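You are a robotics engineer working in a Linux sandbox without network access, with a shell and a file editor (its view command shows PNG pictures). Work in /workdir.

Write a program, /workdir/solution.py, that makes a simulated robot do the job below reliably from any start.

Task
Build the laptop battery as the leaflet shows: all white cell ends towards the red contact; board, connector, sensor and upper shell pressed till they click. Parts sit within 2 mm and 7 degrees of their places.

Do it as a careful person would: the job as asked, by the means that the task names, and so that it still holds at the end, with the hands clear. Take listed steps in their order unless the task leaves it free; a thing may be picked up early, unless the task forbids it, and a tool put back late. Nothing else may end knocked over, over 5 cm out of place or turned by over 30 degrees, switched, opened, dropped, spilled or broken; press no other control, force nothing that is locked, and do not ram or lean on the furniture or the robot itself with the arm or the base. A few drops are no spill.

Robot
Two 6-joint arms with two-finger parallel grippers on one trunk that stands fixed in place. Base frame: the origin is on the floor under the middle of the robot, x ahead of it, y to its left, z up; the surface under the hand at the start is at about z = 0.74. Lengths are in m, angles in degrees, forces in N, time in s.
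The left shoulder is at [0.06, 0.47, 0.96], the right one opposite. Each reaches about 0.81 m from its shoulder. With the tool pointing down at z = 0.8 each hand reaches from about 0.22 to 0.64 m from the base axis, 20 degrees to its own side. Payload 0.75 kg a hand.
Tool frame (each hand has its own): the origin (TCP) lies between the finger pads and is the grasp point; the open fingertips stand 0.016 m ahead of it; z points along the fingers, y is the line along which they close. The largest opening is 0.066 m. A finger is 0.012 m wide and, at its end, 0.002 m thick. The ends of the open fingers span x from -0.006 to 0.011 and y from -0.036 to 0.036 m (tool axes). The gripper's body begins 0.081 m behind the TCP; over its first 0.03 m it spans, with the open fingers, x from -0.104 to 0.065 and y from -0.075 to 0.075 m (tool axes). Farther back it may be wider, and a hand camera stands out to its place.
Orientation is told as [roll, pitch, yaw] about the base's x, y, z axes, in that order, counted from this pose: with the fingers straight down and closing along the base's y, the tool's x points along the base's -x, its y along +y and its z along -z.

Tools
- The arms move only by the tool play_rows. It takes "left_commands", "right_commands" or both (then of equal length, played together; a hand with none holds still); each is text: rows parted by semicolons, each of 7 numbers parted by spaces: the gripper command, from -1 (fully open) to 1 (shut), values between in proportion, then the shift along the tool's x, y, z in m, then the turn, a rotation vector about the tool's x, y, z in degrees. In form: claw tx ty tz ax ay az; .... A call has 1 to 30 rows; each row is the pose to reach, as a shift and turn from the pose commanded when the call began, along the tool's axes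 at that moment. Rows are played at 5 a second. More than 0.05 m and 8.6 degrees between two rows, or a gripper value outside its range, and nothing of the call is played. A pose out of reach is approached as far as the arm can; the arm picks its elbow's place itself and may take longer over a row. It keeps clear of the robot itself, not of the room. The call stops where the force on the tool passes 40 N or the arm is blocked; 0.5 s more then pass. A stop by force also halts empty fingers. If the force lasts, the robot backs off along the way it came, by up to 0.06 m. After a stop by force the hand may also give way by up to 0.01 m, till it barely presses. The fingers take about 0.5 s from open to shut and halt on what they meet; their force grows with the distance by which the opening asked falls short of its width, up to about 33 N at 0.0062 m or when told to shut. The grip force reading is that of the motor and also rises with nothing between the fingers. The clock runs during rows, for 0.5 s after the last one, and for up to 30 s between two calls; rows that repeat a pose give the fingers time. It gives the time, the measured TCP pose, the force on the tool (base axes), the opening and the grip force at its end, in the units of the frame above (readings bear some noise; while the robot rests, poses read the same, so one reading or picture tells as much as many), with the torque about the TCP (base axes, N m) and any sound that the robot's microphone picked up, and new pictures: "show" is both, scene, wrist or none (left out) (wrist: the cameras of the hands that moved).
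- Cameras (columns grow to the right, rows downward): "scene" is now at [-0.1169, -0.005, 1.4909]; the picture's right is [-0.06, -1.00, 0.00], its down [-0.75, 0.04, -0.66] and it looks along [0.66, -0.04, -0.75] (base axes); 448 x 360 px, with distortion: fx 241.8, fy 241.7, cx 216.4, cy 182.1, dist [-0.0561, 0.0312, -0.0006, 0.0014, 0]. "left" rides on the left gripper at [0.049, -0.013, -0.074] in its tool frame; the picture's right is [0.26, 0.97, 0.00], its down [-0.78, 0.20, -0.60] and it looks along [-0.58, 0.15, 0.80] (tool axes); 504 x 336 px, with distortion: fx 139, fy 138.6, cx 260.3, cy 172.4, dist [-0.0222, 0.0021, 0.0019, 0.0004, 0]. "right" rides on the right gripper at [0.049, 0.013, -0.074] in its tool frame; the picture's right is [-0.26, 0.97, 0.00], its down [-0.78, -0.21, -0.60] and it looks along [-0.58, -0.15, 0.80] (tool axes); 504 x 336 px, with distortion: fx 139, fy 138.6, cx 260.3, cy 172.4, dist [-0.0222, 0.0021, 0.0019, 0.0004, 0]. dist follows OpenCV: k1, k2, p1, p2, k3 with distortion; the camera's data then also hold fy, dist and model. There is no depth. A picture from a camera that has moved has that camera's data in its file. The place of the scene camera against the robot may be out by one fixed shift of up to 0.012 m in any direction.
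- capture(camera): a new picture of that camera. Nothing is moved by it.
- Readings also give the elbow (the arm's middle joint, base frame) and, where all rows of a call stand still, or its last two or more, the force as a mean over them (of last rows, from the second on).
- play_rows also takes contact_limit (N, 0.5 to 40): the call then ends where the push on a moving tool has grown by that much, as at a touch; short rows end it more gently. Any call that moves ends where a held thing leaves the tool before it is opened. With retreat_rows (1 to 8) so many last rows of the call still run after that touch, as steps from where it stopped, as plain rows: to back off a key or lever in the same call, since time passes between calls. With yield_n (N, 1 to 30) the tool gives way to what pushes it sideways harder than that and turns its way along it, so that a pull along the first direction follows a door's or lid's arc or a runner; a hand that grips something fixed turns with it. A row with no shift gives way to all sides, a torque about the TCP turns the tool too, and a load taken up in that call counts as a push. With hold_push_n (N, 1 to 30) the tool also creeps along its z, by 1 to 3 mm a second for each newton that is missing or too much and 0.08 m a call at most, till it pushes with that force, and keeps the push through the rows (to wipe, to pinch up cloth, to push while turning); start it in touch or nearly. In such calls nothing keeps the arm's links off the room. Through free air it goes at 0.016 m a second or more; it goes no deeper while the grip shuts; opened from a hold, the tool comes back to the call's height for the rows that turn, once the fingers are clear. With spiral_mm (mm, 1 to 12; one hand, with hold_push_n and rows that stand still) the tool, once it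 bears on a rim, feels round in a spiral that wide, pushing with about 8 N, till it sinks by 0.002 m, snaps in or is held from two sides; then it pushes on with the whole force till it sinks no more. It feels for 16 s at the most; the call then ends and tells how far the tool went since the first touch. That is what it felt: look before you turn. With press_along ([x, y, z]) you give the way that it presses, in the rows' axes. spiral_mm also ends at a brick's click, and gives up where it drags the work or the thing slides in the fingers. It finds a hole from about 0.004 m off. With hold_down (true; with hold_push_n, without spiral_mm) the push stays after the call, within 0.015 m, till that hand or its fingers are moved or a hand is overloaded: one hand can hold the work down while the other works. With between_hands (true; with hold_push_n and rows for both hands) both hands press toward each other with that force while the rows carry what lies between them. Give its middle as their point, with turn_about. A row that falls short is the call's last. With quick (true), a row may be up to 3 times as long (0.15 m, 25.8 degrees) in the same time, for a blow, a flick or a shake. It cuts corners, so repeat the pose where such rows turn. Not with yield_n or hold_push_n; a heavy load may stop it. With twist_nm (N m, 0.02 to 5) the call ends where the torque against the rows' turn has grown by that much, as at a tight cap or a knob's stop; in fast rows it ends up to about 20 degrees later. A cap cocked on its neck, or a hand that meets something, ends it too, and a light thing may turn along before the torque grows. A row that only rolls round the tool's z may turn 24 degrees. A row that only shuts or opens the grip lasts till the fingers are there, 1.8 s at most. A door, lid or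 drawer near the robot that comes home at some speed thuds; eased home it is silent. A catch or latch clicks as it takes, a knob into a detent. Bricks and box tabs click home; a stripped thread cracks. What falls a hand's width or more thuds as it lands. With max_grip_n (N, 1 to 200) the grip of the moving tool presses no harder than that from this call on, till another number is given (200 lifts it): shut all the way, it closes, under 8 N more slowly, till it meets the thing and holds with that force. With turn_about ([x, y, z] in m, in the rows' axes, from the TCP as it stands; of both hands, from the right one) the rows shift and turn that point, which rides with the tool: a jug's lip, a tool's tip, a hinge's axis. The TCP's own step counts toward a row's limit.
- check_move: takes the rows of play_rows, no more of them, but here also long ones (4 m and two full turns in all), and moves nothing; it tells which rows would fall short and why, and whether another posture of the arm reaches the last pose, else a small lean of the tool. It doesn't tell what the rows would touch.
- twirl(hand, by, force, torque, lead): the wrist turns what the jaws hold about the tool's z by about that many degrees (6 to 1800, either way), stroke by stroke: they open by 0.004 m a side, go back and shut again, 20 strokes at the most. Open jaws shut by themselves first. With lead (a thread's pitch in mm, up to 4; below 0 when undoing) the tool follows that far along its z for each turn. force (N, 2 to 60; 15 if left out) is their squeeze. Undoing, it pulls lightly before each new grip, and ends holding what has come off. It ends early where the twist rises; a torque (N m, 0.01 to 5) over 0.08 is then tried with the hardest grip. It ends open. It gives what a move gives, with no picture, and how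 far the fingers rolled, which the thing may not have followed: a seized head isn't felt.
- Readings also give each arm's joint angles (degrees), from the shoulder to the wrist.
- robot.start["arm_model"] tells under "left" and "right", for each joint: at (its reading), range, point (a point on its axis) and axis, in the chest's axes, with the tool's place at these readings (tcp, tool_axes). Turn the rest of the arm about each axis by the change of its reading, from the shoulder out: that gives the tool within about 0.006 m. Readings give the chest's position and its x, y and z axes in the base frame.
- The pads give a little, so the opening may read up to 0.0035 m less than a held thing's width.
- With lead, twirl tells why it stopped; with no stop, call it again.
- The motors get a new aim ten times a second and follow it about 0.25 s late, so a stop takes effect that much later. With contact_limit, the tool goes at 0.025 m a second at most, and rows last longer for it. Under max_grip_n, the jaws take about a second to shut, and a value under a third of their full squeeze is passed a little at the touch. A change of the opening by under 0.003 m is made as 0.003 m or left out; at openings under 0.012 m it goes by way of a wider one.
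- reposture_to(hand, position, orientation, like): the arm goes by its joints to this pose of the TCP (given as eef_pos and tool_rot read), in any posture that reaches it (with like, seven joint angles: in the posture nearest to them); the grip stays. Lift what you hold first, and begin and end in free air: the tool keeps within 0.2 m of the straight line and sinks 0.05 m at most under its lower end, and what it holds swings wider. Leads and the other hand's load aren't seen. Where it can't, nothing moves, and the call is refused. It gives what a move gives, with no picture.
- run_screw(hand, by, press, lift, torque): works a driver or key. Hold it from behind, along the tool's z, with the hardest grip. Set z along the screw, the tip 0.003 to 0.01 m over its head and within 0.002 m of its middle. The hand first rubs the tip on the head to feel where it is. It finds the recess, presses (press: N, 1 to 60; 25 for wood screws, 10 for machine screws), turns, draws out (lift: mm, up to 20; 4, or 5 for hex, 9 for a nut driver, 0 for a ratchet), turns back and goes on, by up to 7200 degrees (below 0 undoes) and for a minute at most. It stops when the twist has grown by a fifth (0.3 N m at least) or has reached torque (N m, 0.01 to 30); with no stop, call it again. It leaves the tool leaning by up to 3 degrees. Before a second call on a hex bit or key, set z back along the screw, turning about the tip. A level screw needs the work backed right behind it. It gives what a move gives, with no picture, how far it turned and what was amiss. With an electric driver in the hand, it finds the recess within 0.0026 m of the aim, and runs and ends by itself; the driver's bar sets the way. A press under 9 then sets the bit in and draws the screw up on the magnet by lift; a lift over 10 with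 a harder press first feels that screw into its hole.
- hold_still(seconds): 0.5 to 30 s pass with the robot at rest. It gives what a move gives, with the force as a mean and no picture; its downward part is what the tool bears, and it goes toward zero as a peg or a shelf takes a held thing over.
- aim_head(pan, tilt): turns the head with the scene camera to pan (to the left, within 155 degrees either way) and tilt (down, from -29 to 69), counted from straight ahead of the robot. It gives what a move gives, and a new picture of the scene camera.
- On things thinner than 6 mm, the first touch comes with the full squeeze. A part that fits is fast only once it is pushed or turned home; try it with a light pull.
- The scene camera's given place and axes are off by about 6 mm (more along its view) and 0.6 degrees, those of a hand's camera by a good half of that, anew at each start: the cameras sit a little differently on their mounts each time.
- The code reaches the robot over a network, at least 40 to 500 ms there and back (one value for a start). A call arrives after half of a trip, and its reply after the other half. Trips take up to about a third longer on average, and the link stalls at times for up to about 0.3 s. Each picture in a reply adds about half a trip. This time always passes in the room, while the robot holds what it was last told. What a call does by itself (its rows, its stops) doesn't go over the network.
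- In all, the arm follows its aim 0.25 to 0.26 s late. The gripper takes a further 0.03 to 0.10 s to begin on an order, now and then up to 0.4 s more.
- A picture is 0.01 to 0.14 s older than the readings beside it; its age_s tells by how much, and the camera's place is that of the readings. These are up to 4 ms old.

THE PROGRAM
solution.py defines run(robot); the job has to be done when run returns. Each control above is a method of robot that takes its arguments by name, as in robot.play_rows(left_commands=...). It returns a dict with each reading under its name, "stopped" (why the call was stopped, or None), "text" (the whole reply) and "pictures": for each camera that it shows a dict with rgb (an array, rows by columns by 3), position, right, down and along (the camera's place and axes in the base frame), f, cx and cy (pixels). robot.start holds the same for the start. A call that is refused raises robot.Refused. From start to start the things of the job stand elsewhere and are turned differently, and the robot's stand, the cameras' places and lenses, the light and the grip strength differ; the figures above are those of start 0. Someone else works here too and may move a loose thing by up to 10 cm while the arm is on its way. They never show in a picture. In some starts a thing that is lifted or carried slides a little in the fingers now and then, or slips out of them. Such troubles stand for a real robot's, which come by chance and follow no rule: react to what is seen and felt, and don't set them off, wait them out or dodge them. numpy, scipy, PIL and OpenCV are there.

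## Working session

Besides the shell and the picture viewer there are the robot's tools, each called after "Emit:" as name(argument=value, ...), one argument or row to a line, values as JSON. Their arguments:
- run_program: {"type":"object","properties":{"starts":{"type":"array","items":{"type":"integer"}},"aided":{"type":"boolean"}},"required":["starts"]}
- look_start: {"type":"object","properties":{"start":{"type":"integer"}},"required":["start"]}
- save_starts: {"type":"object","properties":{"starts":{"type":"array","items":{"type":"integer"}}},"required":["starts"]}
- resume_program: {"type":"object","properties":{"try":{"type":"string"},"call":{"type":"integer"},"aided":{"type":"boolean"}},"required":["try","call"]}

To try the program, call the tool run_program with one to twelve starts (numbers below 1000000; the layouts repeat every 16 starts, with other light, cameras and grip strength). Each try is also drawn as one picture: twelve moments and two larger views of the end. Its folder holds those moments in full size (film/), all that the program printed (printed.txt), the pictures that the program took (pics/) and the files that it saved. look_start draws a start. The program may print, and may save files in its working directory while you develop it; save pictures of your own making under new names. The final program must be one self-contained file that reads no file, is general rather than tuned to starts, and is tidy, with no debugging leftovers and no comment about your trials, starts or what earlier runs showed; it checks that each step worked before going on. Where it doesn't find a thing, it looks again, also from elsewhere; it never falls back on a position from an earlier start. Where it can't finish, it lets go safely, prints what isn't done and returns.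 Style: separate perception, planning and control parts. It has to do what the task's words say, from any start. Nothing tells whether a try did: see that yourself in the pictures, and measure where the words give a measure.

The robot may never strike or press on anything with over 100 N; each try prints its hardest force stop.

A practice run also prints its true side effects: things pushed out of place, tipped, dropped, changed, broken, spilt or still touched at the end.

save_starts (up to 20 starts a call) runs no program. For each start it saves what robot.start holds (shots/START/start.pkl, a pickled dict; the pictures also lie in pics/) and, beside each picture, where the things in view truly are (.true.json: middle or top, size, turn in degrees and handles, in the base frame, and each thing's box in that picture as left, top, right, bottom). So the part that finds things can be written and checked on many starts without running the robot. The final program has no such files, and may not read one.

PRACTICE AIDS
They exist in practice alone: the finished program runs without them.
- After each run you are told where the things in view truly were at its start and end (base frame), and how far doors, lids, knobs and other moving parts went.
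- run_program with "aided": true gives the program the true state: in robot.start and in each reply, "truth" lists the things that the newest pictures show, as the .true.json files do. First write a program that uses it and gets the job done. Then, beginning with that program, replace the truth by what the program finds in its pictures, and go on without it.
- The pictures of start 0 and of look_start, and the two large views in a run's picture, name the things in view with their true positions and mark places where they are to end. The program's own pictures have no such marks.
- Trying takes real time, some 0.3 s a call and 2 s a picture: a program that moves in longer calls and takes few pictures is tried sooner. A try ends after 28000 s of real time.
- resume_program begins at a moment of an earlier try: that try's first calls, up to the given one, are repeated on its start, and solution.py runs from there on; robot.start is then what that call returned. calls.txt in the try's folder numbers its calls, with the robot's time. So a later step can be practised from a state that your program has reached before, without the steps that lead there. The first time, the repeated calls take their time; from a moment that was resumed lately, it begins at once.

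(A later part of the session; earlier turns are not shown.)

Emit:
run_program(
  starts=[80,81,82,83,85,86,87,89,90,91,93,95],
  aided=true,
)

```text
start 80: the program ran to its end; ended at 1633 s after 749 calls; force stops 0; side effects: none; picture: runs/019_start80/film.png
truly, at the start (base frame, m): minus contact middle [0.356, -0.234, 0.755], turned -92.0 degrees; bridge contact middle [0.354, -0.282, 0.755], turned -92.0 degrees; bridge contact middle [0.422, -0.237, 0.755], turned -92.0 degrees; plus contact middle [0.42, -0.285, 0.755], turned -92.0 degrees; battery cell middle [0.294, 0.165, 0.749], turned -115.0 degrees; battery cell middle [0.346, -0.05, 0.749], turned 151.0 degrees; battery cell middle [0.45, 0.186, 0.755], turned 93.0 degrees; battery cell middle [0.659, 0.078, 0.749], turned -94.0 degrees; battery cell middle [0.324, 0.027, 0.749], turned 70.0 degrees; battery cell middle [0.614, 0.177, 0.752], turned -45.0 degrees; control board middle [0.363, -0.311, 0.749], turned -174.0 degrees; connector middle [0.298, -0.125, 0.743], turned -122.0 degrees; heat sensor middle [0.658, -0.178, 0.743], turned 39.0 degrees; upper battery shell middle [0.581, -0.06, 0.747], turned -84.0 degrees; contact rest middle [0.447, -0.261, 0.745], turned -92.0 degrees; wide red plug middle [0.451, -0.36, 0.744], turned -90.0 degrees
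truly, at the end (base frame, m): connector middle [0.469, -0.094, 0.754], turned 91.0 degrees; upper battery shell middle [0.448, -0.039, 0.756], turned -90.0 degrees; red lead middle [0.352, -0.385, 0.742]; white tray middle [0.418, 0.35, 0.757], turned -90.0 degrees; yellow lead middle [0.352, -0.505, 0.742]; wide red plug middle [0.451, -0.36, 0.744], turned -90.0 degrees; slim red plug middle [0.45, -0.41, 0.744], turned -90.0 degrees; wide yellow plug middle [0.451, -0.48, 0.744], turned -90.0 degrees; contact rest middle [0.447, -0.262, 0.745], turned -92.0 degrees; slim yellow plug middle [0.45, -0.53, 0.744], turned -90.0 degrees; white phone middle [0.603, -0.442, 0.816], turned -90.0 degrees; blue lead middle [0.352, -0.625, 0.742]; screen spray middle [0.598, 0.425, 0.796], turned -90.0 degrees; wide blue plug middle [0.451, -0.6, 0.744], turned -90.0 degrees; dust brush middle [0.598, 0.35, 0.782], turned -90.0 degrees; cell rest middle [0.473, 0.168, 0.745], turned -89.0 degrees
The battery is built.

start 81: the program ran to its end; ended at 1402 s after 701 calls; force stops 0; side effects: none; picture: runs/019_start81/film.png
truly, at the start (base frame, m): minus contact middle [0.383, -0.114, 0.755], turned -97.0 degrees; bridge contact middle [0.378, -0.162, 0.755], turned -97.0 degrees; bridge contact middle [0.449, -0.122, 0.755], turned -97.0 degrees; plus contact middle [0.443, -0.169, 0.755], turned -97.0 degrees; battery cell middle [0.362, 0.009, 0.749], turned -24.0 degrees; battery cell middle [0.348, 0.262, 0.755], turned -88.0 degrees; battery cell middle [0.652, 0.174, 0.749], turned -104.0 degrees; battery cell middle [0.342, 0.123, 0.749], turned 15.0 degrees; battery cell middle [0.28, 0.186, 0.749], turned -87.0 degrees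; battery cell middle [0.3, 0.281, 0.749], turned 85.0 degrees; control board middle [0.592, -0.121, 0.749], turned -30.0 degrees; connector middle [0.3, -0.188, 0.743], turned -46.0 degrees; heat sensor middle [0.283, 0.004, 0.743], turned -120.0 degrees; upper battery shell middle [0.563, 0.052, 0.747], turned -93.0 degrees; contact rest middle [0.472, -0.148, 0.745], turned -97.0 degrees; cell rest middle [0.449, 0.256, 0.745], turned -89.0 degrees
truly, at the end (base frame, m): connector middle [0.469, 0.006, 0.754], turned 90.0 degrees; upper battery shell middle [0.448, 0.06, 0.756], turned -90.0 degrees; yellow lead middle [0.352, -0.405, 0.742]; red lead middle [0.352, -0.285, 0.742]; white tray middle [0.418, 0.45, 0.757], turned -90.0 degrees; wide yellow plug middle [0.45, -0.38, 0.744], turned -90.0 degrees; blue lead middle [0.352, -0.525, 0.742]; slim yellow plug middle [0.45, -0.43, 0.744], turned -90.0 degrees; slim red plug middle [0.45, -0.31, 0.744], turned -90.0 degrees; wide red plug middle [0.45, -0.26, 0.744], turned -90.0 degrees; cell rest middle [0.448, 0.256, 0.745], turned -89.0 degrees; wide blue plug middle [0.45, -0.5, 0.744], turned -90.0 degrees; slim blue plug middle [0.45, -0.55, 0.744], turned -90.0 degrees; white phone middle [0.603, -0.342, 0.816], turned -90.0 degrees; pink phone middle [0.603, -0.424, 0.816], turned -90.0 degrees; swab tube middle [0.598, 0.375, 0.78], turned -90.0 degrees
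The battery is built.

start 82: the program ran to its end; ended at 1334 s after 640 calls; force stops 0; side effects: kit brush tipped; kit swabs tipped; kit swabs was pushed out of place; kit brush was pushed out of place; picture: runs/019_start82/film.png
truly, at the start (base frame, m): minus contact middle [0.328, -0.295, 0.755], turned -89.0 degrees; bridge contact middle [0.329, -0.343, 0.755], turned -89.0 degrees; bridge contact middle [0.394, -0.294, 0.755], turned -89.0 degrees; plus contact middle [0.395, -0.342, 0.755], turned -89.0 degrees; battery cell middle [0.394, 0.054, 0.749], turned 179.0 degrees; battery cell middle [0.282, 0.135, 0.749], turned -77.0 degrees; battery cell middle [0.361, -0.065, 0.749], turned -135.0 degrees; battery cell middle [0.628, -0.053, 0.749], turned -88.0 degrees; battery cell middle [0.34, -0.167, 0.749], turned 152.0 degrees; battery cell middle [0.666, 0.144, 0.749], turned 115.0 degrees; control board middle [0.528, -0.418, 0.743], turned 120.0 degrees; connector middle [0.631, -0.214, 0.743], turned -105.0 degrees; heat sensor middle [0.304, -0.048, 0.743], turned 49.0 degrees; upper battery shell middle [0.533, -0.071, 0.747], turned -86.0 degrees; contact rest middle [0.421, -0.317, 0.745], turned -89.0 degrees; red lead middle [0.352, -0.435, 0.742]
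truly, at the end (base frame, m): minus contact middle [0.443, 0.015, 0.751], turned 89.0 degrees; bridge contact middle [0.443, -0.126, 0.751], turned 90.0 degrees; bridge contact middle [0.443, -0.055, 0.751], turned 90.0 degrees; plus contact middle [0.443, -0.197, 0.751], turned 90.0 degrees; battery cell middle [0.616, 0.166, 0.749], turned 120.0 degrees; battery cell middle [0.454, -0.09, 0.751], turned -90.0 degrees; battery cell middle [0.432, -0.091, 0.751], turned -90.0 degrees; battery cell middle [0.432, -0.02, 0.751], turned -90.0 degrees; battery cell middle [0.454, -0.161, 0.751], turned -90.0 degrees; battery cell middle [0.432, -0.16, 0.751], turned -90.0 degrees; control board middle [0.469, -0.039, 0.753], turned 90.0 degrees; connector middle [0.469, -0.145, 0.754], turned 90.0 degrees; heat sensor middle [0.469, -0.181, 0.751], turned 90.0 degrees; upper battery shell middle [0.448, -0.09, 0.756], turned -90.0 degrees; red lead middle [0.352, -0.435, 0.742]; contact rest middle [0.421, -0.317, 0.745], turned -88.0 degrees
The battery is built.

start 83: the program ran to its end; ended at 1539 s after 764 calls; force stops 0; side effects: none; picture: runs/019_start83/film.png
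truly, at the start (base frame, m): minus contact middle [0.373, -0.139, 0.755], turned -83.0 degrees; bridge contact middle [0.379, -0.187, 0.755], turned -83.0 degrees; bridge contact middle [0.439, -0.131, 0.755], turned -83.0 degrees; plus contact middle [0.444, -0.179, 0.755], turned -83.0 degrees; battery cell middle [0.288, 0.158, 0.749], turned 178.0 degrees; battery cell middle [0.287, 0.2, 0.749], turned -171.0 degrees; battery cell middle [0.364, 0.16, 0.749], turned -99.0 degrees; battery cell middle [0.301, 0.098, 0.749], turned -38.0 degrees; battery cell middle [0.353, -0.004, 0.749], turned 69.0 degrees; battery cell middle [0.591, 0.201, 0.749], turned 49.0 degrees; control board middle [0.638, -0.129, 0.743], turned -87.0 degrees; connector middle [0.291, -0.022, 0.743], turned -45.0 degrees; heat sensor middle [0.311, -0.214, 0.743], turned -175.0 degrees; upper battery shell middle [0.578, 0.053, 0.747], turned -93.0 degrees; lower battery shell middle [0.448, 0.06, 0.746], turned -90.0 degrees; cell rest middle [0.448, 0.27, 0.745], turned -90.0 degrees
truly, at the end (base frame, m): connector middle [0.469, 0.005, 0.754], turned 90.0 degrees; upper battery shell middle [0.448, 0.06, 0.756], turned -90.0 degrees; yellow lead middle [0.352, -0.405, 0.742]; red lead middle [0.352, -0.285, 0.742]; white tray middle [0.418, 0.45, 0.757], turned -90.0 degrees; wide yellow plug middle [0.45, -0.38, 0.744], turned -90.0 degrees; slim red plug middle [0.45, -0.31, 0.744], turned -90.0 degrees; slim yellow plug middle [0.45, -0.43, 0.744], turned -90.0 degrees; blue lead middle [0.352, -0.525, 0.742]; wide red plug middle [0.45, -0.26, 0.744], turned -90.0 degrees; cell rest middle [0.448, 0.27, 0.745], turned -90.0 degrees; wide blue plug middle [0.45,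 -0.5, 0.744], turned -90.0 degrees; slim blue plug middle [0.45, -0.55, 0.744], turned -90.0 degrees; white phone middle [0.603, -0.342, 0.816], turned -90.0 degrees; pink phone middle [0.603, -0.424, 0.816], turned -90.0 degrees; contact rest middle [0.431, -0.156, 0.745], turned -84.0 degrees
The battery is built.

start 85: the program ran to its end; ended at 1064 s after 535 calls; force stops 0; side effects: none; picture: runs/019_start85/film.png
truly, at the start (base frame, m): minus contact middle [0.361, -0.183, 0.755], turned -91.0 degrees; bridge contact middle [0.36, -0.231, 0.755], turned -91.0 degrees; bridge contact middle [0.427, -0.185, 0.755], turned -91.0 degrees; plus contact middle [0.426, -0.233, 0.755], turned -91.0 degrees; battery cell middle [0.462, 0.156, 0.749], turned 174.0 degrees; battery cell middle [0.303, 0.126, 0.749], turned -135.0 degrees; battery cell middle [0.638, 0.151, 0.749], turned -122.0 degrees; battery cell middle [0.468, 0.22, 0.755], turned -90.0 degrees; battery cell middle [0.324, 0.024, 0.749], turned 117.0 degrees; battery cell middle [0.658, 0.283, 0.749], turned 115.0 degrees; control board middle [0.344, -0.068, 0.743], turned 135.0 degrees; connector middle [0.322, -0.261, 0.748], turned 171.0 degrees; heat sensor middle [0.393, -0.142, 0.743], turned 67.0 degrees; upper battery shell middle [0.565, -0.016, 0.747], turned -74.0 degrees; contact rest middle [0.452, -0.209, 0.745], turned -91.0 degrees; wide red plug middle [0.451, -0.31, 0.744], turned -90.0 degrees
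truly, at the end (base frame, m): connector middle [0.47, -0.045, 0.754], turned 90.0 degrees; upper battery shell middle [0.448, 0.01, 0.756], turned -90.0 degrees; red lead middle [0.352, -0.335, 0.742]; yellow lead middle [0.352, -0.455, 0.742]; white tray middle [0.418, 0.4, 0.757], turned -90.0 degrees; slim red plug middle [0.45, -0.36, 0.744], turned -90.0 degrees; wide yellow plug middle [0.451, -0.43, 0.744], turned -90.0 degrees; wide red plug middle [0.451, -0.31, 0.744], turned -90.0 degrees; slim yellow plug middle [0.45, -0.48, 0.744], turned -90.0 degrees; blue lead middle [0.352, -0.575, 0.742]; cell rest middle [0.447, 0.22, 0.745], turned -90.0 degrees; wide blue plug middle [0.451, -0.55, 0.744], turned -90.0 degrees; contact rest middle [0.452, -0.211, 0.745], turned -91.0 degrees; white phone middle [0.603, -0.392, 0.816], turned -90.0 degrees; pink phone middle [0.603, -0.474, 0.816], turned -90.0 degrees; slim blue plug middle [0.45, -0.6, 0.744], turned -90.0 degrees
The battery is built.

start 86: the program ran to its end; ended at 1212 s after 560 calls; force stops 0; side effects: none; picture: runs/019_start86/film.png
truly, at the start (base frame, m): minus contact middle [0.352, -0.071, 0.755], turned -92.0 degrees; bridge contact middle [0.35, -0.119, 0.755], turned -92.0 degrees; bridge contact middle [0.417, -0.073, 0.755], turned -92.0 degrees; plus contact middle [0.416, -0.121, 0.755], turned -92.0 degrees; battery cell middle [0.312, 0.343, 0.749], turned 102.0 degrees; battery cell middle [0.483, 0.254, 0.749], turned -6.0 degrees; battery cell middle [0.433, 0.329, 0.755], turned 92.0 degrees; battery cell middle [0.623, 0.329, 0.749], turned -92.0 degrees; battery cell middle [0.304, 0.116, 0.749], turned -51.0 degrees; battery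 cell middle [0.379, 0.125, 0.749], turned 114.0 degrees; control board middle [0.334, 0.032, 0.743], turned -33.0 degrees; connector middle [0.571, 0.247, 0.743], turned -17.0 degrees; heat sensor middle [0.502, -0.187, 0.743], turned 65.0 degrees; upper battery shell middle [0.549, 0.103, 0.747], turned -88.0 degrees; red lead middle [0.352, -0.235, 0.742]; contact rest middle [0.443, -0.098, 0.745], turned -92.0 degrees
truly, at the end (base frame, m): connector middle [0.469, 0.055, 0.755], turned 90.0 degrees; upper battery shell middle [0.448, 0.11, 0.756], turned -90.0 degrees; yellow lead middle [0.352, -0.355, 0.742]; blue lead middle [0.352, -0.475, 0.742]; slim yellow plug middle [0.45, -0.38, 0.744], turned -90.0 degrees; cell rest middle [0.453, 0.33, 0.745], turned -88.0 degrees; wide yellow plug middle [0.45, -0.33, 0.744], turned -90.0 degrees; wide blue plug middle [0.45, -0.45, 0.744], turned -90.0 degrees; red lead middle [0.352, -0.235, 0.742]; white tray middle [0.418, 0.5, 0.757], turned -90.0 degrees; slim blue plug middle [0.45, -0.5, 0.744], turned -90.0 degrees; slim red plug middle [0.45, -0.26, 0.744], turned -90.0 degrees; wide red plug middle [0.45, -0.21, 0.744], turned -90.0 degrees; pink phone middle [0.603, -0.374, 0.816], turned -90.0 degrees; black phone middle [0.603, -0.456, 0.816], turned -90.0 degrees; white phone middle [0.603, -0.292, 0.816], turned -90.0 degrees
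The battery is built.

start 87: the program ran to its end; ended at 1326 s after 685 calls; force stops 0; side effects: none; picture: runs/019_start87/film.png
truly, at the start (base frame, m): minus contact middle [0.301, -0.192, 0.755], turned -93.0 degrees; bridge contact middle [0.299, -0.24, 0.755], turned -93.0 degrees; bridge contact middle [0.367, -0.195, 0.755], turned -93.0 degrees; plus contact middle [0.365, -0.243, 0.755], turned -93.0 degrees; battery cell middle [0.332, 0.126, 0.749], turned -13.0 degrees; battery cell middle [0.355, 0.073, 0.749], turned -16.0 degrees; battery cell middle [0.428, 0.22, 0.755], turned 90.0 degrees; battery cell middle [0.46, 0.151, 0.749], turned 4.0 degrees; battery cell middle [0.298, 0.246, 0.752], turned 156.0 degrees; battery cell middle [0.626, 0.199, 0.749], turned 137.0 degrees; control board middle [0.331, -0.064, 0.743], turned 95.0 degrees; connector middle [0.597, -0.254, 0.743], turned -139.0 degrees; heat sensor middle [0.512, -0.116, 0.743], turned 153.0 degrees; upper battery shell middle [0.603, -0.014, 0.747], turned -89.0 degrees; contact rest middle [0.392, -0.22, 0.745], turned -93.0 degrees; cell rest middle [0.448, 0.22, 0.745], turned -90.0 degrees
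truly, at the end (base frame, m): connector middle [0.469, -0.045, 0.754], turned 90.0 degrees; upper battery shell middle [0.448, 0.01, 0.756], turned -90.0 degrees; red lead middle [0.352, -0.335, 0.742]; yellow lead middle [0.352, -0.455, 0.742]; white tray middle [0.418, 0.4, 0.757], turned -90.0 degrees; slim red plug middle [0.45, -0.36, 0.744], turned -90.0 degrees; wide yellow plug middle [0.45, -0.43, 0.744], turned -90.0 degrees; wide red plug middle [0.45, -0.31, 0.744], turned -90.0 degrees; slim yellow plug middle [0.45, -0.48, 0.744], turned -90.0 degrees; contact rest middle [0.392, -0.22, 0.745], turned -93.0 degrees; blue lead middle [0.352, -0.575, 0.742]; cell rest middle [0.448, 0.22, 0.745], turned -90.0 degrees; wide blue plug middle [0.45, -0.55, 0.744], turned -90.0 degrees; white phone middle [0.603, -0.392, 0.816], turned -90.0 degrees; pink phone middle [0.603, -0.474, 0.816], turned -90.0 degrees; slim blue plug middle [0.45, -0.6, 0.744], turned -90.0 degrees
The battery is built.

start 89: the program ran to its end; ended at 1398 s after 733 calls; force stops 1, the hardest at 40 N; side effects: none; picture: runs/019_start89/film.png
truly, at the start (base frame, m): minus contact middle [0.406, -0.231, 0.755], turned -90.0 degrees; bridge contact middle [0.406, -0.279, 0.755], turned -90.0 degrees; bridge contact middle [0.472, -0.231, 0.755], turned -90.0 degrees; plus contact middle [0.472, -0.279, 0.755], turned -90.0 degrees; battery cell middle [0.372, 0.184, 0.755], turned -90.0 degrees; battery cell middle [0.399, -0.036, 0.749], turned -122.0 degrees; battery cell middle [0.418, -0.136, 0.749], turned -64.0 degrees; battery cell middle [0.662, 0.082, 0.749], turned 6.0 degrees; battery cell middle [0.654, 0.164, 0.749], turned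 131.0 degrees; battery cell middle [0.408, 0.063, 0.749], turned 162.0 degrees; control board middle [0.658, -0.239, 0.743], turned 60.0 degrees; connector middle [0.338, 0.057, 0.743], turned 146.0 degrees; heat sensor middle [0.398, -0.384, 0.743], turned 179.0 degrees; upper battery shell middle [0.661, -0.062, 0.747], turned -80.0 degrees; red lead middle [0.402, -0.385, 0.742]; lower battery shell middle [0.498, -0.04, 0.746], turned -90.0 degrees
truly, at the end (base frame, m): bridge contact middle [0.493, -0.075, 0.751], turned 89.0 degrees; bridge contact middle [0.493, -0.005, 0.751], turned 90.0 degrees; plus contact middle [0.493, -0.146, 0.751], turned -90.0 degrees; battery cell middle [0.504, -0.11, 0.751], turned -90.0 degrees; battery cell middle [0.504, -0.04, 0.751], turned -90.0 degrees; battery cell middle [0.482, -0.04, 0.751], turned -90.0 degrees; battery cell middle [0.481, -0.111, 0.751], turned -90.0 degrees; battery cell middle [0.481, 0.03, 0.751], turned -90.0 degrees; connector middle [0.519, -0.096, 0.754], turned 89.0 degrees; heat sensor middle [0.519, -0.131, 0.753], turned 91.0 degrees; upper battery shell middle [0.498, -0.04, 0.756], turned -90.0 degrees; red lead middle [0.402, -0.385, 0.742]; yellow lead middle [0.402, -0.505, 0.742]; white tray middle [0.468, 0.35, 0.757], turned -90.0 degrees; contact rest middle [0.448, -0.253, 0.745], turned -88.0 degrees; wide red plug middle [0.5, -0.36, 0.744], turned -90.0 degrees
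The battery is built.

start 90: the program ran to its end; ended at 1473 s after 749 calls; force stops 0; side effects: none; picture: runs/019_start90/film.png
truly, at the start (base frame, m): minus contact middle [0.412, -0.136, 0.755], turned -92.0 degrees; bridge contact middle [0.41, -0.184, 0.755], turned -92.0 degrees; bridge contact middle [0.478, -0.138, 0.755], turned -92.0 degrees; plus contact middle [0.476, -0.186, 0.755], turned -92.0 degrees; battery cell middle [0.376, 0.098, 0.749], turned 21.0 degrees; battery cell middle [0.438, 0.27, 0.755], turned 90.0 degrees; battery cell middle [0.436, -0.035, 0.749], turned 94.0 degrees; battery cell middle [0.388, 0.153, 0.749], turned -167.0 degrees; battery cell middle [0.326, 0.247, 0.749], turned 51.0 degrees; battery cell middle [0.411, 0.194, 0.749], turned 174.0 degrees; control board middle [0.339, -0.1, 0.743], turned -86.0 degrees; connector middle [0.351, -0.009, 0.743], turned -1.0 degrees; heat sensor middle [0.361, 0.041, 0.743], turned -45.0 degrees; upper battery shell middle [0.63, 0.049, 0.747], turned -88.0 degrees; lower battery shell middle [0.498, 0.06, 0.746], turned -90.0 degrees; red lead middle [0.402, -0.285, 0.742]
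truly, at the end (base frame, m): battery cell middle [0.552, 0.106, 0.749], turned 102.0 degrees; connector middle [0.519, 0.005, 0.754], turned 89.0 degrees; upper battery shell middle [0.498, 0.06, 0.756], turned -90.0 degrees; yellow lead middle [0.402, -0.405, 0.742]; red lead middle [0.402, -0.285, 0.742]; blue lead middle [0.402, -0.525, 0.742]; white tray middle [0.468, 0.45, 0.757], turned -90.0 degrees; wide yellow plug middle [0.5, -0.38, 0.744], turned -90.0 degrees; slim yellow plug middle [0.5, -0.43, 0.744], turned -90.0 degrees; slim red plug middle [0.5, -0.31, 0.744], turned -90.0 degrees; cell rest middle [0.498, 0.27, 0.745], turned -90.0 degrees; wide blue plug middle [0.5, -0.5, 0.744], turned -90.0 degrees; wide red plug middle [0.5, -0.26, 0.744], turned -90.0 degrees; slim blue plug middle [0.5, -0.55, 0.744], turned -90.0 degrees; pink phone middle [0.653, -0.424, 0.816], turned -90.0 degrees; contact rest middle [0.503, -0.165, 0.745], turned -92.0 degrees
The battery is built.

start 91: the program ran to its end; ended at 1506 s after 824 calls; force stops 3, the hardest at 40 N; side effects: none; picture: runs/019_start91/film.png
truly, at the start (base frame, m): minus contact middle [0.405, -0.115, 0.755], turned -98.0 degrees; bridge contact middle [0.399, -0.162, 0.755], turned -98.0 degrees; bridge contact middle [0.471, -0.124, 0.755], turned -98.0 degrees; plus contact middle [0.464, -0.171, 0.755], turned -98.0 degrees; battery cell middle [0.355, 0.105, 0.749], turned 2.0 degrees; battery cell middle [0.644, 0.218, 0.752], turned 153.0 degrees; battery cell middle [0.437, 0.101, 0.749], turned -84.0 degrees; battery cell middle [0.331, 0.295, 0.749], turned 178.0 degrees; battery cell middle [0.4, -0.01, 0.749], turned 124.0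 degrees; battery cell middle [0.71, 0.329, 0.749], turned 96.0 degrees; control board middle [0.645, -0.131, 0.747], turned -139.0 degrees; connector middle [0.423, 0.174, 0.743], turned 65.0 degrees; heat sensor middle [0.355, -0.279, 0.743], turned -1.0 degrees; upper battery shell middle [0.592, 0.062, 0.747], turned -92.0 degrees; red lead middle [0.402, -0.285, 0.742]; contact rest middle [0.493, -0.151, 0.745], turned -98.0 degrees
truly, at the end (base frame, m): upper battery shell middle [0.498, 0.06, 0.756], turned -90.0 degrees; yellow lead middle [0.402, -0.405, 0.742]; red lead middle [0.381, -0.277, 0.742]; blue lead middle [0.402, -0.525, 0.742]; white tray middle [0.468, 0.45, 0.757], turned -90.0 degrees; slim red plug middle [0.483, -0.309, 0.744], turned -95.0 degrees; wide yellow plug middle [0.5, -0.38, 0.744], turned -90.0 degrees; slim yellow plug middle [0.5, -0.43, 0.744], turned -90.0 degrees; wide red plug middle [0.476, -0.258, 0.744], turned -94.0 degrees; cell rest middle [0.498, 0.27, 0.745], turned -90.0 degrees; wide blue plug middle [0.5, -0.5, 0.744], turned -90.0 degrees; slim blue plug middle [0.5, -0.55, 0.744], turned -90.0 degrees; contact rest middle [0.493, -0.151, 0.745], turned -98.0 degrees; white phone middle [0.653, -0.342, 0.816], turned -90.0 degrees; pink phone middle [0.653, -0.424, 0.816], turned -90.0 degrees; swab tube middle [0.649, 0.377, 0.78], turned -89.0 degrees
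The battery is built.

start 93: the program ran to its end; ended at 1205 s after 644 calls; force stops 0; side effects: none; picture: runs/019_start93/film.png
truly, at the start (base frame, m): minus contact middle [0.392, -0.208, 0.755], turned -102.0 degrees; bridge contact middle [0.382, -0.255, 0.755], turned -102.0 degrees; bridge contact middle [0.456, -0.221, 0.755], turned -102.0 degrees; plus contact middle [0.447, -0.268, 0.755], turned -102.0 degrees; battery cell middle [0.308, 0.223, 0.749], turned -148.0 degrees; battery cell middle [0.409, 0.126, 0.755], turned -28.0 degrees; battery cell middle [0.31, -0.064, 0.749], turned 128.0 degrees; battery cell middle [0.374, -0.003, 0.749], turned 101.0 degrees; battery cell middle [0.585, 0.098, 0.749], turned 179.0 degrees; battery cell middle [0.305, 0.039, 0.749], turned 136.0 degrees; control board middle [0.535, -0.208, 0.749], turned 127.0 degrees; connector middle [0.611, -0.255, 0.748], turned 47.0 degrees; heat sensor middle [0.384, -0.074, 0.743], turned -68.0 degrees; upper battery shell middle [0.563, -0.04, 0.747], turned -90.0 degrees; lower battery shell middle [0.448, -0.04, 0.746], turned -90.0 degrees; cell rest middle [0.448, 0.17, 0.745], turned -90.0 degrees
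truly, at the end (base frame, m): minus contact middle [0.443, 0.065, 0.751], turned -90.0 degrees; bridge contact middle [0.443, -0.075, 0.751], turned 90.0 degrees; bridge contact middle [0.443, -0.005, 0.751], turned 90.0 degrees; battery cell middle [0.432, -0.04, 0.751], turned -90.0 degrees; battery cell middle [0.454, 0.03, 0.751], turned -90.0 degrees; battery cell middle [0.454, -0.04, 0.751], turned -90.0 degrees; battery cell middle [0.455, -0.11, 0.751], turned -90.0 degrees; battery cell middle [0.432, -0.11, 0.751], turned -90.0 degrees; battery cell middle [0.432, 0.03, 0.751], turned -90.0 degrees; control board middle [0.469, 0.011, 0.751], turned 90.0 degrees; connector middle [0.469, -0.095, 0.754], turned 90.0 degrees; upper battery shell middle [0.448, -0.04, 0.756], turned -90.0 degrees; red lead middle [0.352, -0.385, 0.742]; white tray middle [0.418, 0.351, 0.757], turned -90.0 degrees; yellow lead middle [0.352, -0.505, 0.742]; wide red plug middle [0.451, -0.36, 0.744], turned -90.0 degrees
The battery is built.

start 95: the program ran to its end; ended at 1098 s after 551 calls; force stops 0; side effects: none; picture: runs/019_start95/film.png
truly, at the start (base frame, m): minus contact middle [0.338, -0.13, 0.755], turned -88.0 degrees; bridge contact middle [0.34, -0.178, 0.755], turned -88.0 degrees; bridge contact middle [0.404, -0.127, 0.755], turned -88.0 degrees; plus contact middle [0.406, -0.175, 0.755], turned -88.0 degrees; battery cell middle [0.613, 0.223, 0.749], turned -93.0 degrees; battery cell middle [0.348, 0.014, 0.749], turned -37.0 degrees; battery cell middle [0.593, 0.313, 0.749], turned -45.0 degrees; battery cell middle [0.339, 0.125, 0.749], turned -105.0 degrees; battery cell middle [0.451, 0.232, 0.755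], turned 39.0 degrees; battery cell middle [0.508, 0.284, 0.755], turned 99.0 degrees; control board middle [0.481, -0.281, 0.746], turned -103.0 degrees; connector middle [0.283, -0.025, 0.743], turned 5.0 degrees; heat sensor middle [0.345, -0.061, 0.743], turned 100.0 degrees; upper battery shell middle [0.554, 0.06, 0.747], turned 93.0 degrees; cell rest middle [0.409, 0.268, 0.745], turned -81.0 degrees; contact rest middle [0.431, -0.15, 0.745], turned -88.0 degrees
truly, at the end (base frame, m): connector middle [0.47, 0.005, 0.754], turned 90.0 degrees; upper battery shell middle [0.448, 0.06, 0.756], turned -90.0 degrees; yellow lead middle [0.352, -0.405, 0.742]; red lead middle [0.352, -0.285, 0.742]; white tray middle [0.418, 0.45, 0.757], turned -90.0 degrees; blue lead middle [0.352, -0.525, 0.742]; cell rest middle [0.409, 0.268, 0.745], turned -81.0 degrees; wide yellow plug middle [0.45, -0.38, 0.744], turned -90.0 degrees; slim red plug middle [0.45, -0.31, 0.744], turned -90.0 degrees; wide blue plug middle [0.45, -0.5, 0.744], turned -90.0 degrees; wide red plug middle [0.45, -0.26, 0.744], turned -90.0 degrees; slim blue plug middle [0.45, -0.55, 0.744], turned -90.0 degrees; pink phone middle [0.603, -0.424, 0.816], turned -90.0 degrees; white phone middle [0.603, -0.342, 0.816], turned -90.0 degrees; swab tube middle [0.598, 0.375, 0.78], turned -90.0 degrees; black phone middle [0.603, -0.506, 0.816], turned -90.0 degrees
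The battery is built.
```

```bash
cd /workdir; ls runs/019_start82; for s in 80 81 82 83 85 86 87 89 90 91 93 95; do echo "== $s: $(grep -c TROUBLE runs/019_start$s/log.txt) troubles, $(tail -1 runs/019_start$s/log.txt)"; grep -E "TROUBLE|STOPPED|thud|GAVE|ANCHOR" runs/019_start$s/log.txt | cut -c1-150; done
```

```text
calls.pkl
calls.txt
cases.pkl
film
film.png
fit
log.txt
pics
printed.txt
solution.py
st
== 80: 2 troubles, [750 1633] real 1889 cpu 153
[325 724] STOPPED stopped in row 1 (right hand): the held thing left the tool; the commanded pose is now the measured one
[325 724] TROUBLE the right arm was stopped
[443 992] TROUBLE the fingers do not get to the heat sensor
== 81: 3 troubles, [702 1402] real 1715 cpu 152
[181 401] TROUBLE the bridge contact does not find its slot
[293 572] TROUBLE the bridge contact does not find its slot
[608 1210] STOPPED stopped in row 17 (left hand): the held thing left the tool; the commanded pose is now the measured one
[608 1210] TROUBLE the left arm was stopped
== 82: 7 troubles, [641 1334] real 1611 cpu 143
[349 720] STOPPED stopped in row 4 (right hand): the held thing left the tool; the commanded pose is now the measured one
[349 720] TROUBLE the right arm was stopped
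[433 886] TROUBLE the battery cell is not where it was seen
[506 1059] TROUBLE the battery cell is not where it was seen
[524 1102] TROUBLE the fingers do not get to the battery cell
[535 1119] TROUBLE the fingers do not get to the battery cell
[537 1122] TROUBLE the battery cell cannot be picked up
[566 1194] TROUBLE the fingers do not get to the battery cell
== 83: 9 troubles, [765 1539] real 1792 cpu 178
[258 542] TROUBLE the fingers do not get to the control board
[271 566] TROUBLE the fingers do not get to the control board
[273 569] TROUBLE the control board cannot be picked up
[295 625] TROUBLE the fingers do not get to the control board
[298 630] TROUBLE the control board cannot be picked up
[328 708] TROUBLE the fingers have not got the control board
[462 953] TROUBLE the heat sensor is not where it was seen
[482 1003] TROUBLE the fingers have not got the heat sensor
[643 1290] TROUBLE the fingers have not got the battery cell
== 85: 1 troubles, [536 1064] real 1317 cpu 132
[491 962] TROUBLE the upper battery shell is not where it was seen
== 86: 2 troubles, [561 1212] real 1483 cpu 138
[36 130] TROUBLE the minus contact is not where it was seen
[484 1054] TROUBLE the fingers have not got the battery cell
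== 87: 1 troubles, [686 1326] real 1689 cpu 151
[170 385] TROUBLE the control board is not where it was seen
== 89: 9 troubles, [734 1398] real 1618 cpu 159
[171 348] TROUBLE the fingers do not get to the control board
[182 362] TROUBLE the fingers do not get to the control board
[195 394] TROUBLE the control board cannot be picked up
[211 430] TROUBLE the fingers have not got the control board
[225 454] TROUBLE the control board is not where it was seen
[254 525] TROUBLE the fingers do not get to the control board
[271 562] TROUBLE the control board is not where it was seen
[434 849] STOPPED stopped in row 1 (right hand): the force on the tool passed its limit at 40 N (the readings are from after the stop); the commanded 
[434 849] TROUBLE the right arm was stopped
[475 924] TROUBLE the fingers have not got the heat sensor
== 90: 9 troubles, [750 1473] real 1820 cpu 183
[446 846] TROUBLE the fingers do not get to the battery cell
[458 868] STOPPED stopped in row 5 (right hand): the held thing left the tool; the commanded pose is now the measured one
[458 868] TROUBLE the right arm was stopped
[559 1084] TROUBLE the fingers do not get to the battery cell
[627 1214] TROUBLE the fingers do not get to the upper battery shell
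[640 1236] TROUBLE the fingers do not get to the upper battery shell
[642 1240] TROUBLE the upper battery shell cannot be picked up
[665 1298] TROUBLE the fingers do not get to the upper battery shell
[677 1319] TROUBLE the fingers do not get to the upper battery shell
[681 1329] TROUBLE the upper battery shell cannot be picked up
== 91: 7 troubles, [825 1506] real 1824 cpu 160
[58 164] TROUBLE the fingers do not get to the minus contact
[354 685] TROUBLE the connector does not find its slot
[453 830] TROUBLE the connector does not find its slot
[516 932] STOPPED stopped in row 1 (right hand): the force on the tool passed its limit at 40 N (the readings are from after the stop); the commanded 
[516 932] TROUBLE the right arm was stopped
[542 979] STOPPED stopped in row 1 (left hand): the force on the tool passed its limit at 40 N (the readings are from after the stop); the commanded p
[542 979] TROUBLE the left arm was stopped
[556 1001] STOPPED stopped in row 1 (left hand): the force on the tool passed its limit at 40 N (the readings are from after the stop); the commanded 
[556 1001] TROUBLE the left arm was stopped
[687 1247] TROUBLE the fingers do not get to the battery cell
== 93: 2 troubles, [645 1205] real 1536 cpu 134
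[212 456] TROUBLE the fingers have not got the connector
[330 639] TROUBLE the connector does not find its slot
== 95: 0 troubles, [552 1098] real 1389 cpu 136
```

```bash
cd /workdir && cat dev/sl.py; python3 dev/sl.py 019_start82 8,9,10,11,12 170 | grep -v "truth\|  fit" | cut -c1-200 | head -120
```

```text
import sys,re,glob
# sl.py RUNPREFIX steps... : terse one-line-per-attempt view of steps
pat=sys.argv[1]; want=set(map(int,sys.argv[2].split(','))); W=int(sys.argv[3]) if len(sys.argv)>3 else 2500
for f in sorted(glob.glob('/workdir/runs/%s*/log.txt'%pat)):
    k=-1; out=[]
    for l in open(f):
        m=re.search(r'=== STEP (\d+)',l)
        if m: k=int(m.group(1))
        if k not in want: continue
        n,t,s=re.match(r'\[(\d+) (\d+)\] (.*)',l.rstrip()).groups()
        if s.startswith(' '):
            if 'REPAIRED' in s: out.append('REP')
            continue
        v=re.findall(r'-?\d+\.\d',s); w=s.split()[0]
        if w=='===': out.append('\n STEP%d@%s'%(k,t))
        elif w=='plan': out.append('\n  [%s] plan %s %s'%(n,re.search(r' (\d+\.\d|inf) ',s).group(1),''.join(('L' if a=='left' else 'R')+('~' if b=='True' else '') for a,b in re.findall(r'\((left|right),(\w+)\)',s))))
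        elif w=='hover': out.append('|')
        elif w=='dip': out.append('d(%s b%s a%s)'%(v[0],v[2],v[3]))
        elif w=='slide': out.append('s(%s b%s)'%(v[0],v[2]))
        elif w=='heel': out.append('h(%s)'%v[1])
        elif w=='level': out.append('LV(%s %s)'%(v[0],v[1]))
        elif w=='down': out.append('DN(%s %s)'%(v[0],v[1]))
        elif w=='press': out.append('p%s'%s.split()[1])
        elif w=='SOUND': out.append('*%s*'%re.sub(r".*heard: |'\]",'',s))
        elif w=='gap': out.append('g%s/%s'%(v[0],v[1]))
        elif w=='at': out.append('@%s'%(v[2]))
        elif w=='TROUBLE': out.append('T:'+s[8:][:11]+'..'+s[-12:])
        elif w=='review': out.append('REV(%s)%s'%(' '.join(v),s.split(']')[-1]))
        elif w=='found': out.append('found'+s[s.find('('):][:34])
        else: out.append(s[:60])
    print('#####',f.split('/')[-2],' '.join(out)[:W])
##### 019_start82 
 STEP8@788 
  [385] plan 2.1 R @0.6 g16.7/18.0 
  [394] plan 0.9 R | d(10.9 b1.5 a2.9) s(8.1 b-1.3) h(11.8) LV(7.8 7.8) REV(-0.7 -0.1 -2.2 -1.4 -0.1 -0.4) True 
 STEP9@8
```

```bash
cd /workdir && python3 dev/sl.py 019_start82 7,8,9,10,11,12,13 6000; python3 dev/sl.py 019_start90 7,8,9,10,11,12,13 6000
```

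```text
##### 019_start82 
 STEP7@698 
  [338] plan 1.3 R @0.3 g16.7/18.0 
  [348] plan 1.3 R STOPPED stopped in row 4 (right hand): the held thing left t T:the right a.. was stopped 
  [352] plan 1.5 L @0.3 g16.7/18.0 
  [360] plan 1.5 L | d(10.0 b4.1 a-0.3) s(8.5 b-3.1) h(11.7) LV(8.4 8.5) *pop* REV(-0.2 0.8 3.1 -0.4 0.7 -0.6) True p6 p8 REV(0.5 1.4 0.3 0.5 1.3 -2.0) True 
 STEP8@788 
  [385] plan 2.1 R @0.6 g16.7/18.0 
  [394] plan 0.9 R | d(10.9 b1.5 a2.9) s(8.1 b-1.3) h(11.8) LV(7.8 7.8) REV(-0.7 -0.1 -2.2 -1.4 -0.1 -0.4) True 
 STEP9@834 
  [408] plan 4.8 R @-0.2 g16.7/18.0 
  [415] plan 1.9 R | d(10.0 b1.9 a1.6) s(6.8 b-1.3) h(10.9) LV(6.6 6.7) REV(-0.4 0.8 1.8 0.1 0.8 0.5) True 
 STEP10@875 
  [430] plan 10.9 LR~ T:the battery.. it was seen 
  [435] plan 14.0 RL~ 
  [437] plan 18.1 RL~ @-0.9 g16.7/18.0 
  [449] plan 3.1 RL~ @-0.1 g16.7/18.0 
  [460] plan 0.9 L | d(10.3 b3.0 a0.8) s(9.7 b-3.6) h(11.9) LV(8.1 7.9) REV(-0.2 0.8 0.6 -0.0 0.8 -1.4) True 
 STEP11@965 found(0.73,661,149,749) (0.68,364,-55,7 
  [479] plan 1.7 R @-1.1 g16.7/18.0 
  [488] plan 0.6 R | d(8.5 b2.5 a-0.1) s(7.7 b-2.5) h(11.0) LV(6.8 6.6) REV(-0.8 -0.4 -0.5 -0.4 -0.5 1.1) True 
 STEP12@1050 
  [504] plan 13.5 LR~ T:the battery.. it was seen found(0.41,660,149,749) (0.2,660,121,74 
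  [513] plan 13.5 LR~ 
  [514] plan 15.0 LR~ 
  [515] plan 12.9 LR~ @-16.6 T:the fingers..battery cell 
  [526] plan 14.2 LR~ @-14.8 T:the fingers..battery cell 
  [537] plan 14.9 LR~ T:the battery..be picked up found(0.32,658,152,749) (-0.06,687,135, 
  [556] plan 15.4 LR~ @-17.4 T:the fingers..battery cell 
  [568] plan 15.9 LR~ @2.0 g16.7/18.0 
  [580] plan 3.2 LR~ @-0.3 g16.5/18.0 
  [593] plan 0.8 R | d(8.5 b1.0 a-0.1) s(8.1 b-3.2) h(12.0) LV(8.7 8.5) REV(0.5 -0.6 -1.7 0.4 -0.6 -0.3) True 
 STEP13@1274 
  [604] plan 1.8 R @-0.7 g54.8/56.0 
  [615] plan 0.8 R lid hover [-0.7 -0.9 4.2 0.1 -0.9 7.0 -0.9 -1.1 8.3 -0.1 -1. lid corner [0.3 1.0 0.9 -0.1 0.9 4.4 0.2 1.0 4.9 -0.3 1.0 8. lid drawn [1.3 1.7 0.4 2.2 1.7 4.3 1.2 1.4 4.5 2.0 1.4 8.5] lid edge [1.3 1.6 1.2 2.2 1.6 2.8 1.2 1.4 5.3 2.0 1.4 6.8] lid folded [1.1 1.0 0.8 -0.0 1.0 0.5 1.1 1.2 1.1 -0.0 1.2 0. lid seen [-0.6 -0.3 0.5 -1.2 -0.3 2.2 -0.6 -0.1 0.3 -1.2 -0. p6 p8 p10 p12 *snap* p14 lid pressed [-0.9 -0.7 -0.1 -1.1 -0.7 -1.1 -0.9 -0.6 0.2 -1. real 1611 cpu 143
##### 019_start90 
 STEP7@749 
  [399] plan 1.3 L @0.3 g16.7/18.0 
  [407] plan 0.9 L | d(7.4 b1.9 a-1.5) s(8.6 b-3.5) h(11.0) LV(7.8 7.6) REV(0.5 0.6 -1.9 0.2 0.6 -1.2) True 
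 STEP8@788 
  [419] plan 1.2 L @-0.5 g16.7/18.0 
  [427] plan 0.7 L | d(7.3 b0.8 a-0.6) s(9.1 b-1.0) h(12.9) LV(9.4 9.3) REV(-0.7 1.1 1.9 -0.4 1.1 -0.5) True 
 STEP9@825 
  [438] plan 2.1 R @-5.3 T:the fingers..battery cell 
  [448] plan 2.4 R @-0.3 g16.7/18.0 STOPPED stopped in row 5 (right hand): the held thing left t T:the right a.. was stopped 
  [461] plan 5.0 LR~ @0.3 g16.7/18.0 
  [469] plan 4.5 LR~ @-0.3 g16.7/18.0 
  [480] plan 2.0 R | d(11.7 b4.7 a0.8) s(8.7 b-3.6) h(12.1) LV(8.3 8.5) REV(0.0 0.2 1.2 0.3 0.2 0.7) True 
 STEP10@933 
  [494] plan 0.9 L @0.2 g16.7/18.0 
  [502] plan 0.5 L | d(11.8 b1.2 a1.6) s(9.5 b-1.4) h(11.7) LV(8.9 9.0) REV(0.3 -0.2 -1.7 -0.1 -0.2 0.3) True 
 STEP11@978 
  [517] plan 1.0 L @-0.1 g16.7/18.0 
  [524] plan 0.6 L | d(6.6 b1.2 a-1.0) s(6.2 b-1.4) h(11.7) LV(7.7 7.6) REV(-0.1 0.4 -2.2 -0.3 0.4 -1.4) True 
 STEP12@1017 found(0.92,432,-31,749) (-0.49,417,-63, 
  [550] plan 4.9 LR~ @-10.6 T:the fingers..battery cell 
  [561] plan 5.3 RL~ @0.3 g16.7/18.0 
  [573] plan 3.7 RL~ @0.7 g16.7/18.0 
  [590] plan 1.2 L | d(10.6 b5.2 a-3.6) s(10.1 b3.7) s(9.2 b2.8) s(9.3 b1.0) h(13.6) LV(9.6 9.5) REV(-0.1 1.0 -0.5 0.2 1.0 -0.4) True 
 STEP13@1171 
  [607] plan inf  pull left [658.5 167.0 766.6] [0.5 0.0 -0.8] [-38.0 0.0 -0.0 pulled [-1.3 5.3 -3.3] 
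  [618] plan 3.3 L @-13.5 T:the fingers..attery shell 
  [629] plan 3.5 L 
  [631] plan 4.0 L @-12.0 T:the fingers..attery shell 
  [642] plan 4.7 L T:the upper b..be picked up found(0.46,596,53,748) (-0.06,584,64,74 
  [656] plan 4.4 L @-13.1 T:the fingers..attery shell 
  [667] plan 4.5 L @-9.1 T:the fingers..attery shell 
  [679] plan 5.4 L 
  [681] plan 5.7 L T:the upper b..be picked up found(0.12,608,56,748) (-0.07,591,122,7 
  [703] plan 5.6 L @-0.9 g54.8/56.0 
  [712] plan 2.6 L lid hover [0.4 0.2 4.5 0.3 0.2 7.9 0.2 0.2 8.6 0.1 0.2 12.1] lid corner [-1.7 0.8 0.8 -1.6 0.8 3.1 -1.8 0.9 4.6 -1.8 0.9  lid drawn [-0.3 -0.8 0.5 -0.4 -0.8 3.6 -0.4 -0.8 4.7 -0.6 -0 lid edge [-0.0 -0.7 0.7 -0.6 -0.7 2.5 -0.2 -0.8 4.5 -0.7 -0. lid folded [0.5 -0.6 1.1 0.1 -0.6 1.4 0.5 -0.7 1.4 0.1 -0.7  lid seen [0.3 -0.1 0.0 1.3 -0.1 1.5 0.3 0.2 -0.5 1.3 0.2 1.0 lid pressed [0.3 -0.1 0.0 1.3 -0.1 1.5 0.3 0.2 -0.5 1.3 0.2  REV(1.3 0.7 0.4 -0.1 0.7 1.1) True p6 p8 p10 p12 p14 p16 *snap* p18 real 1820 cpu 183
```

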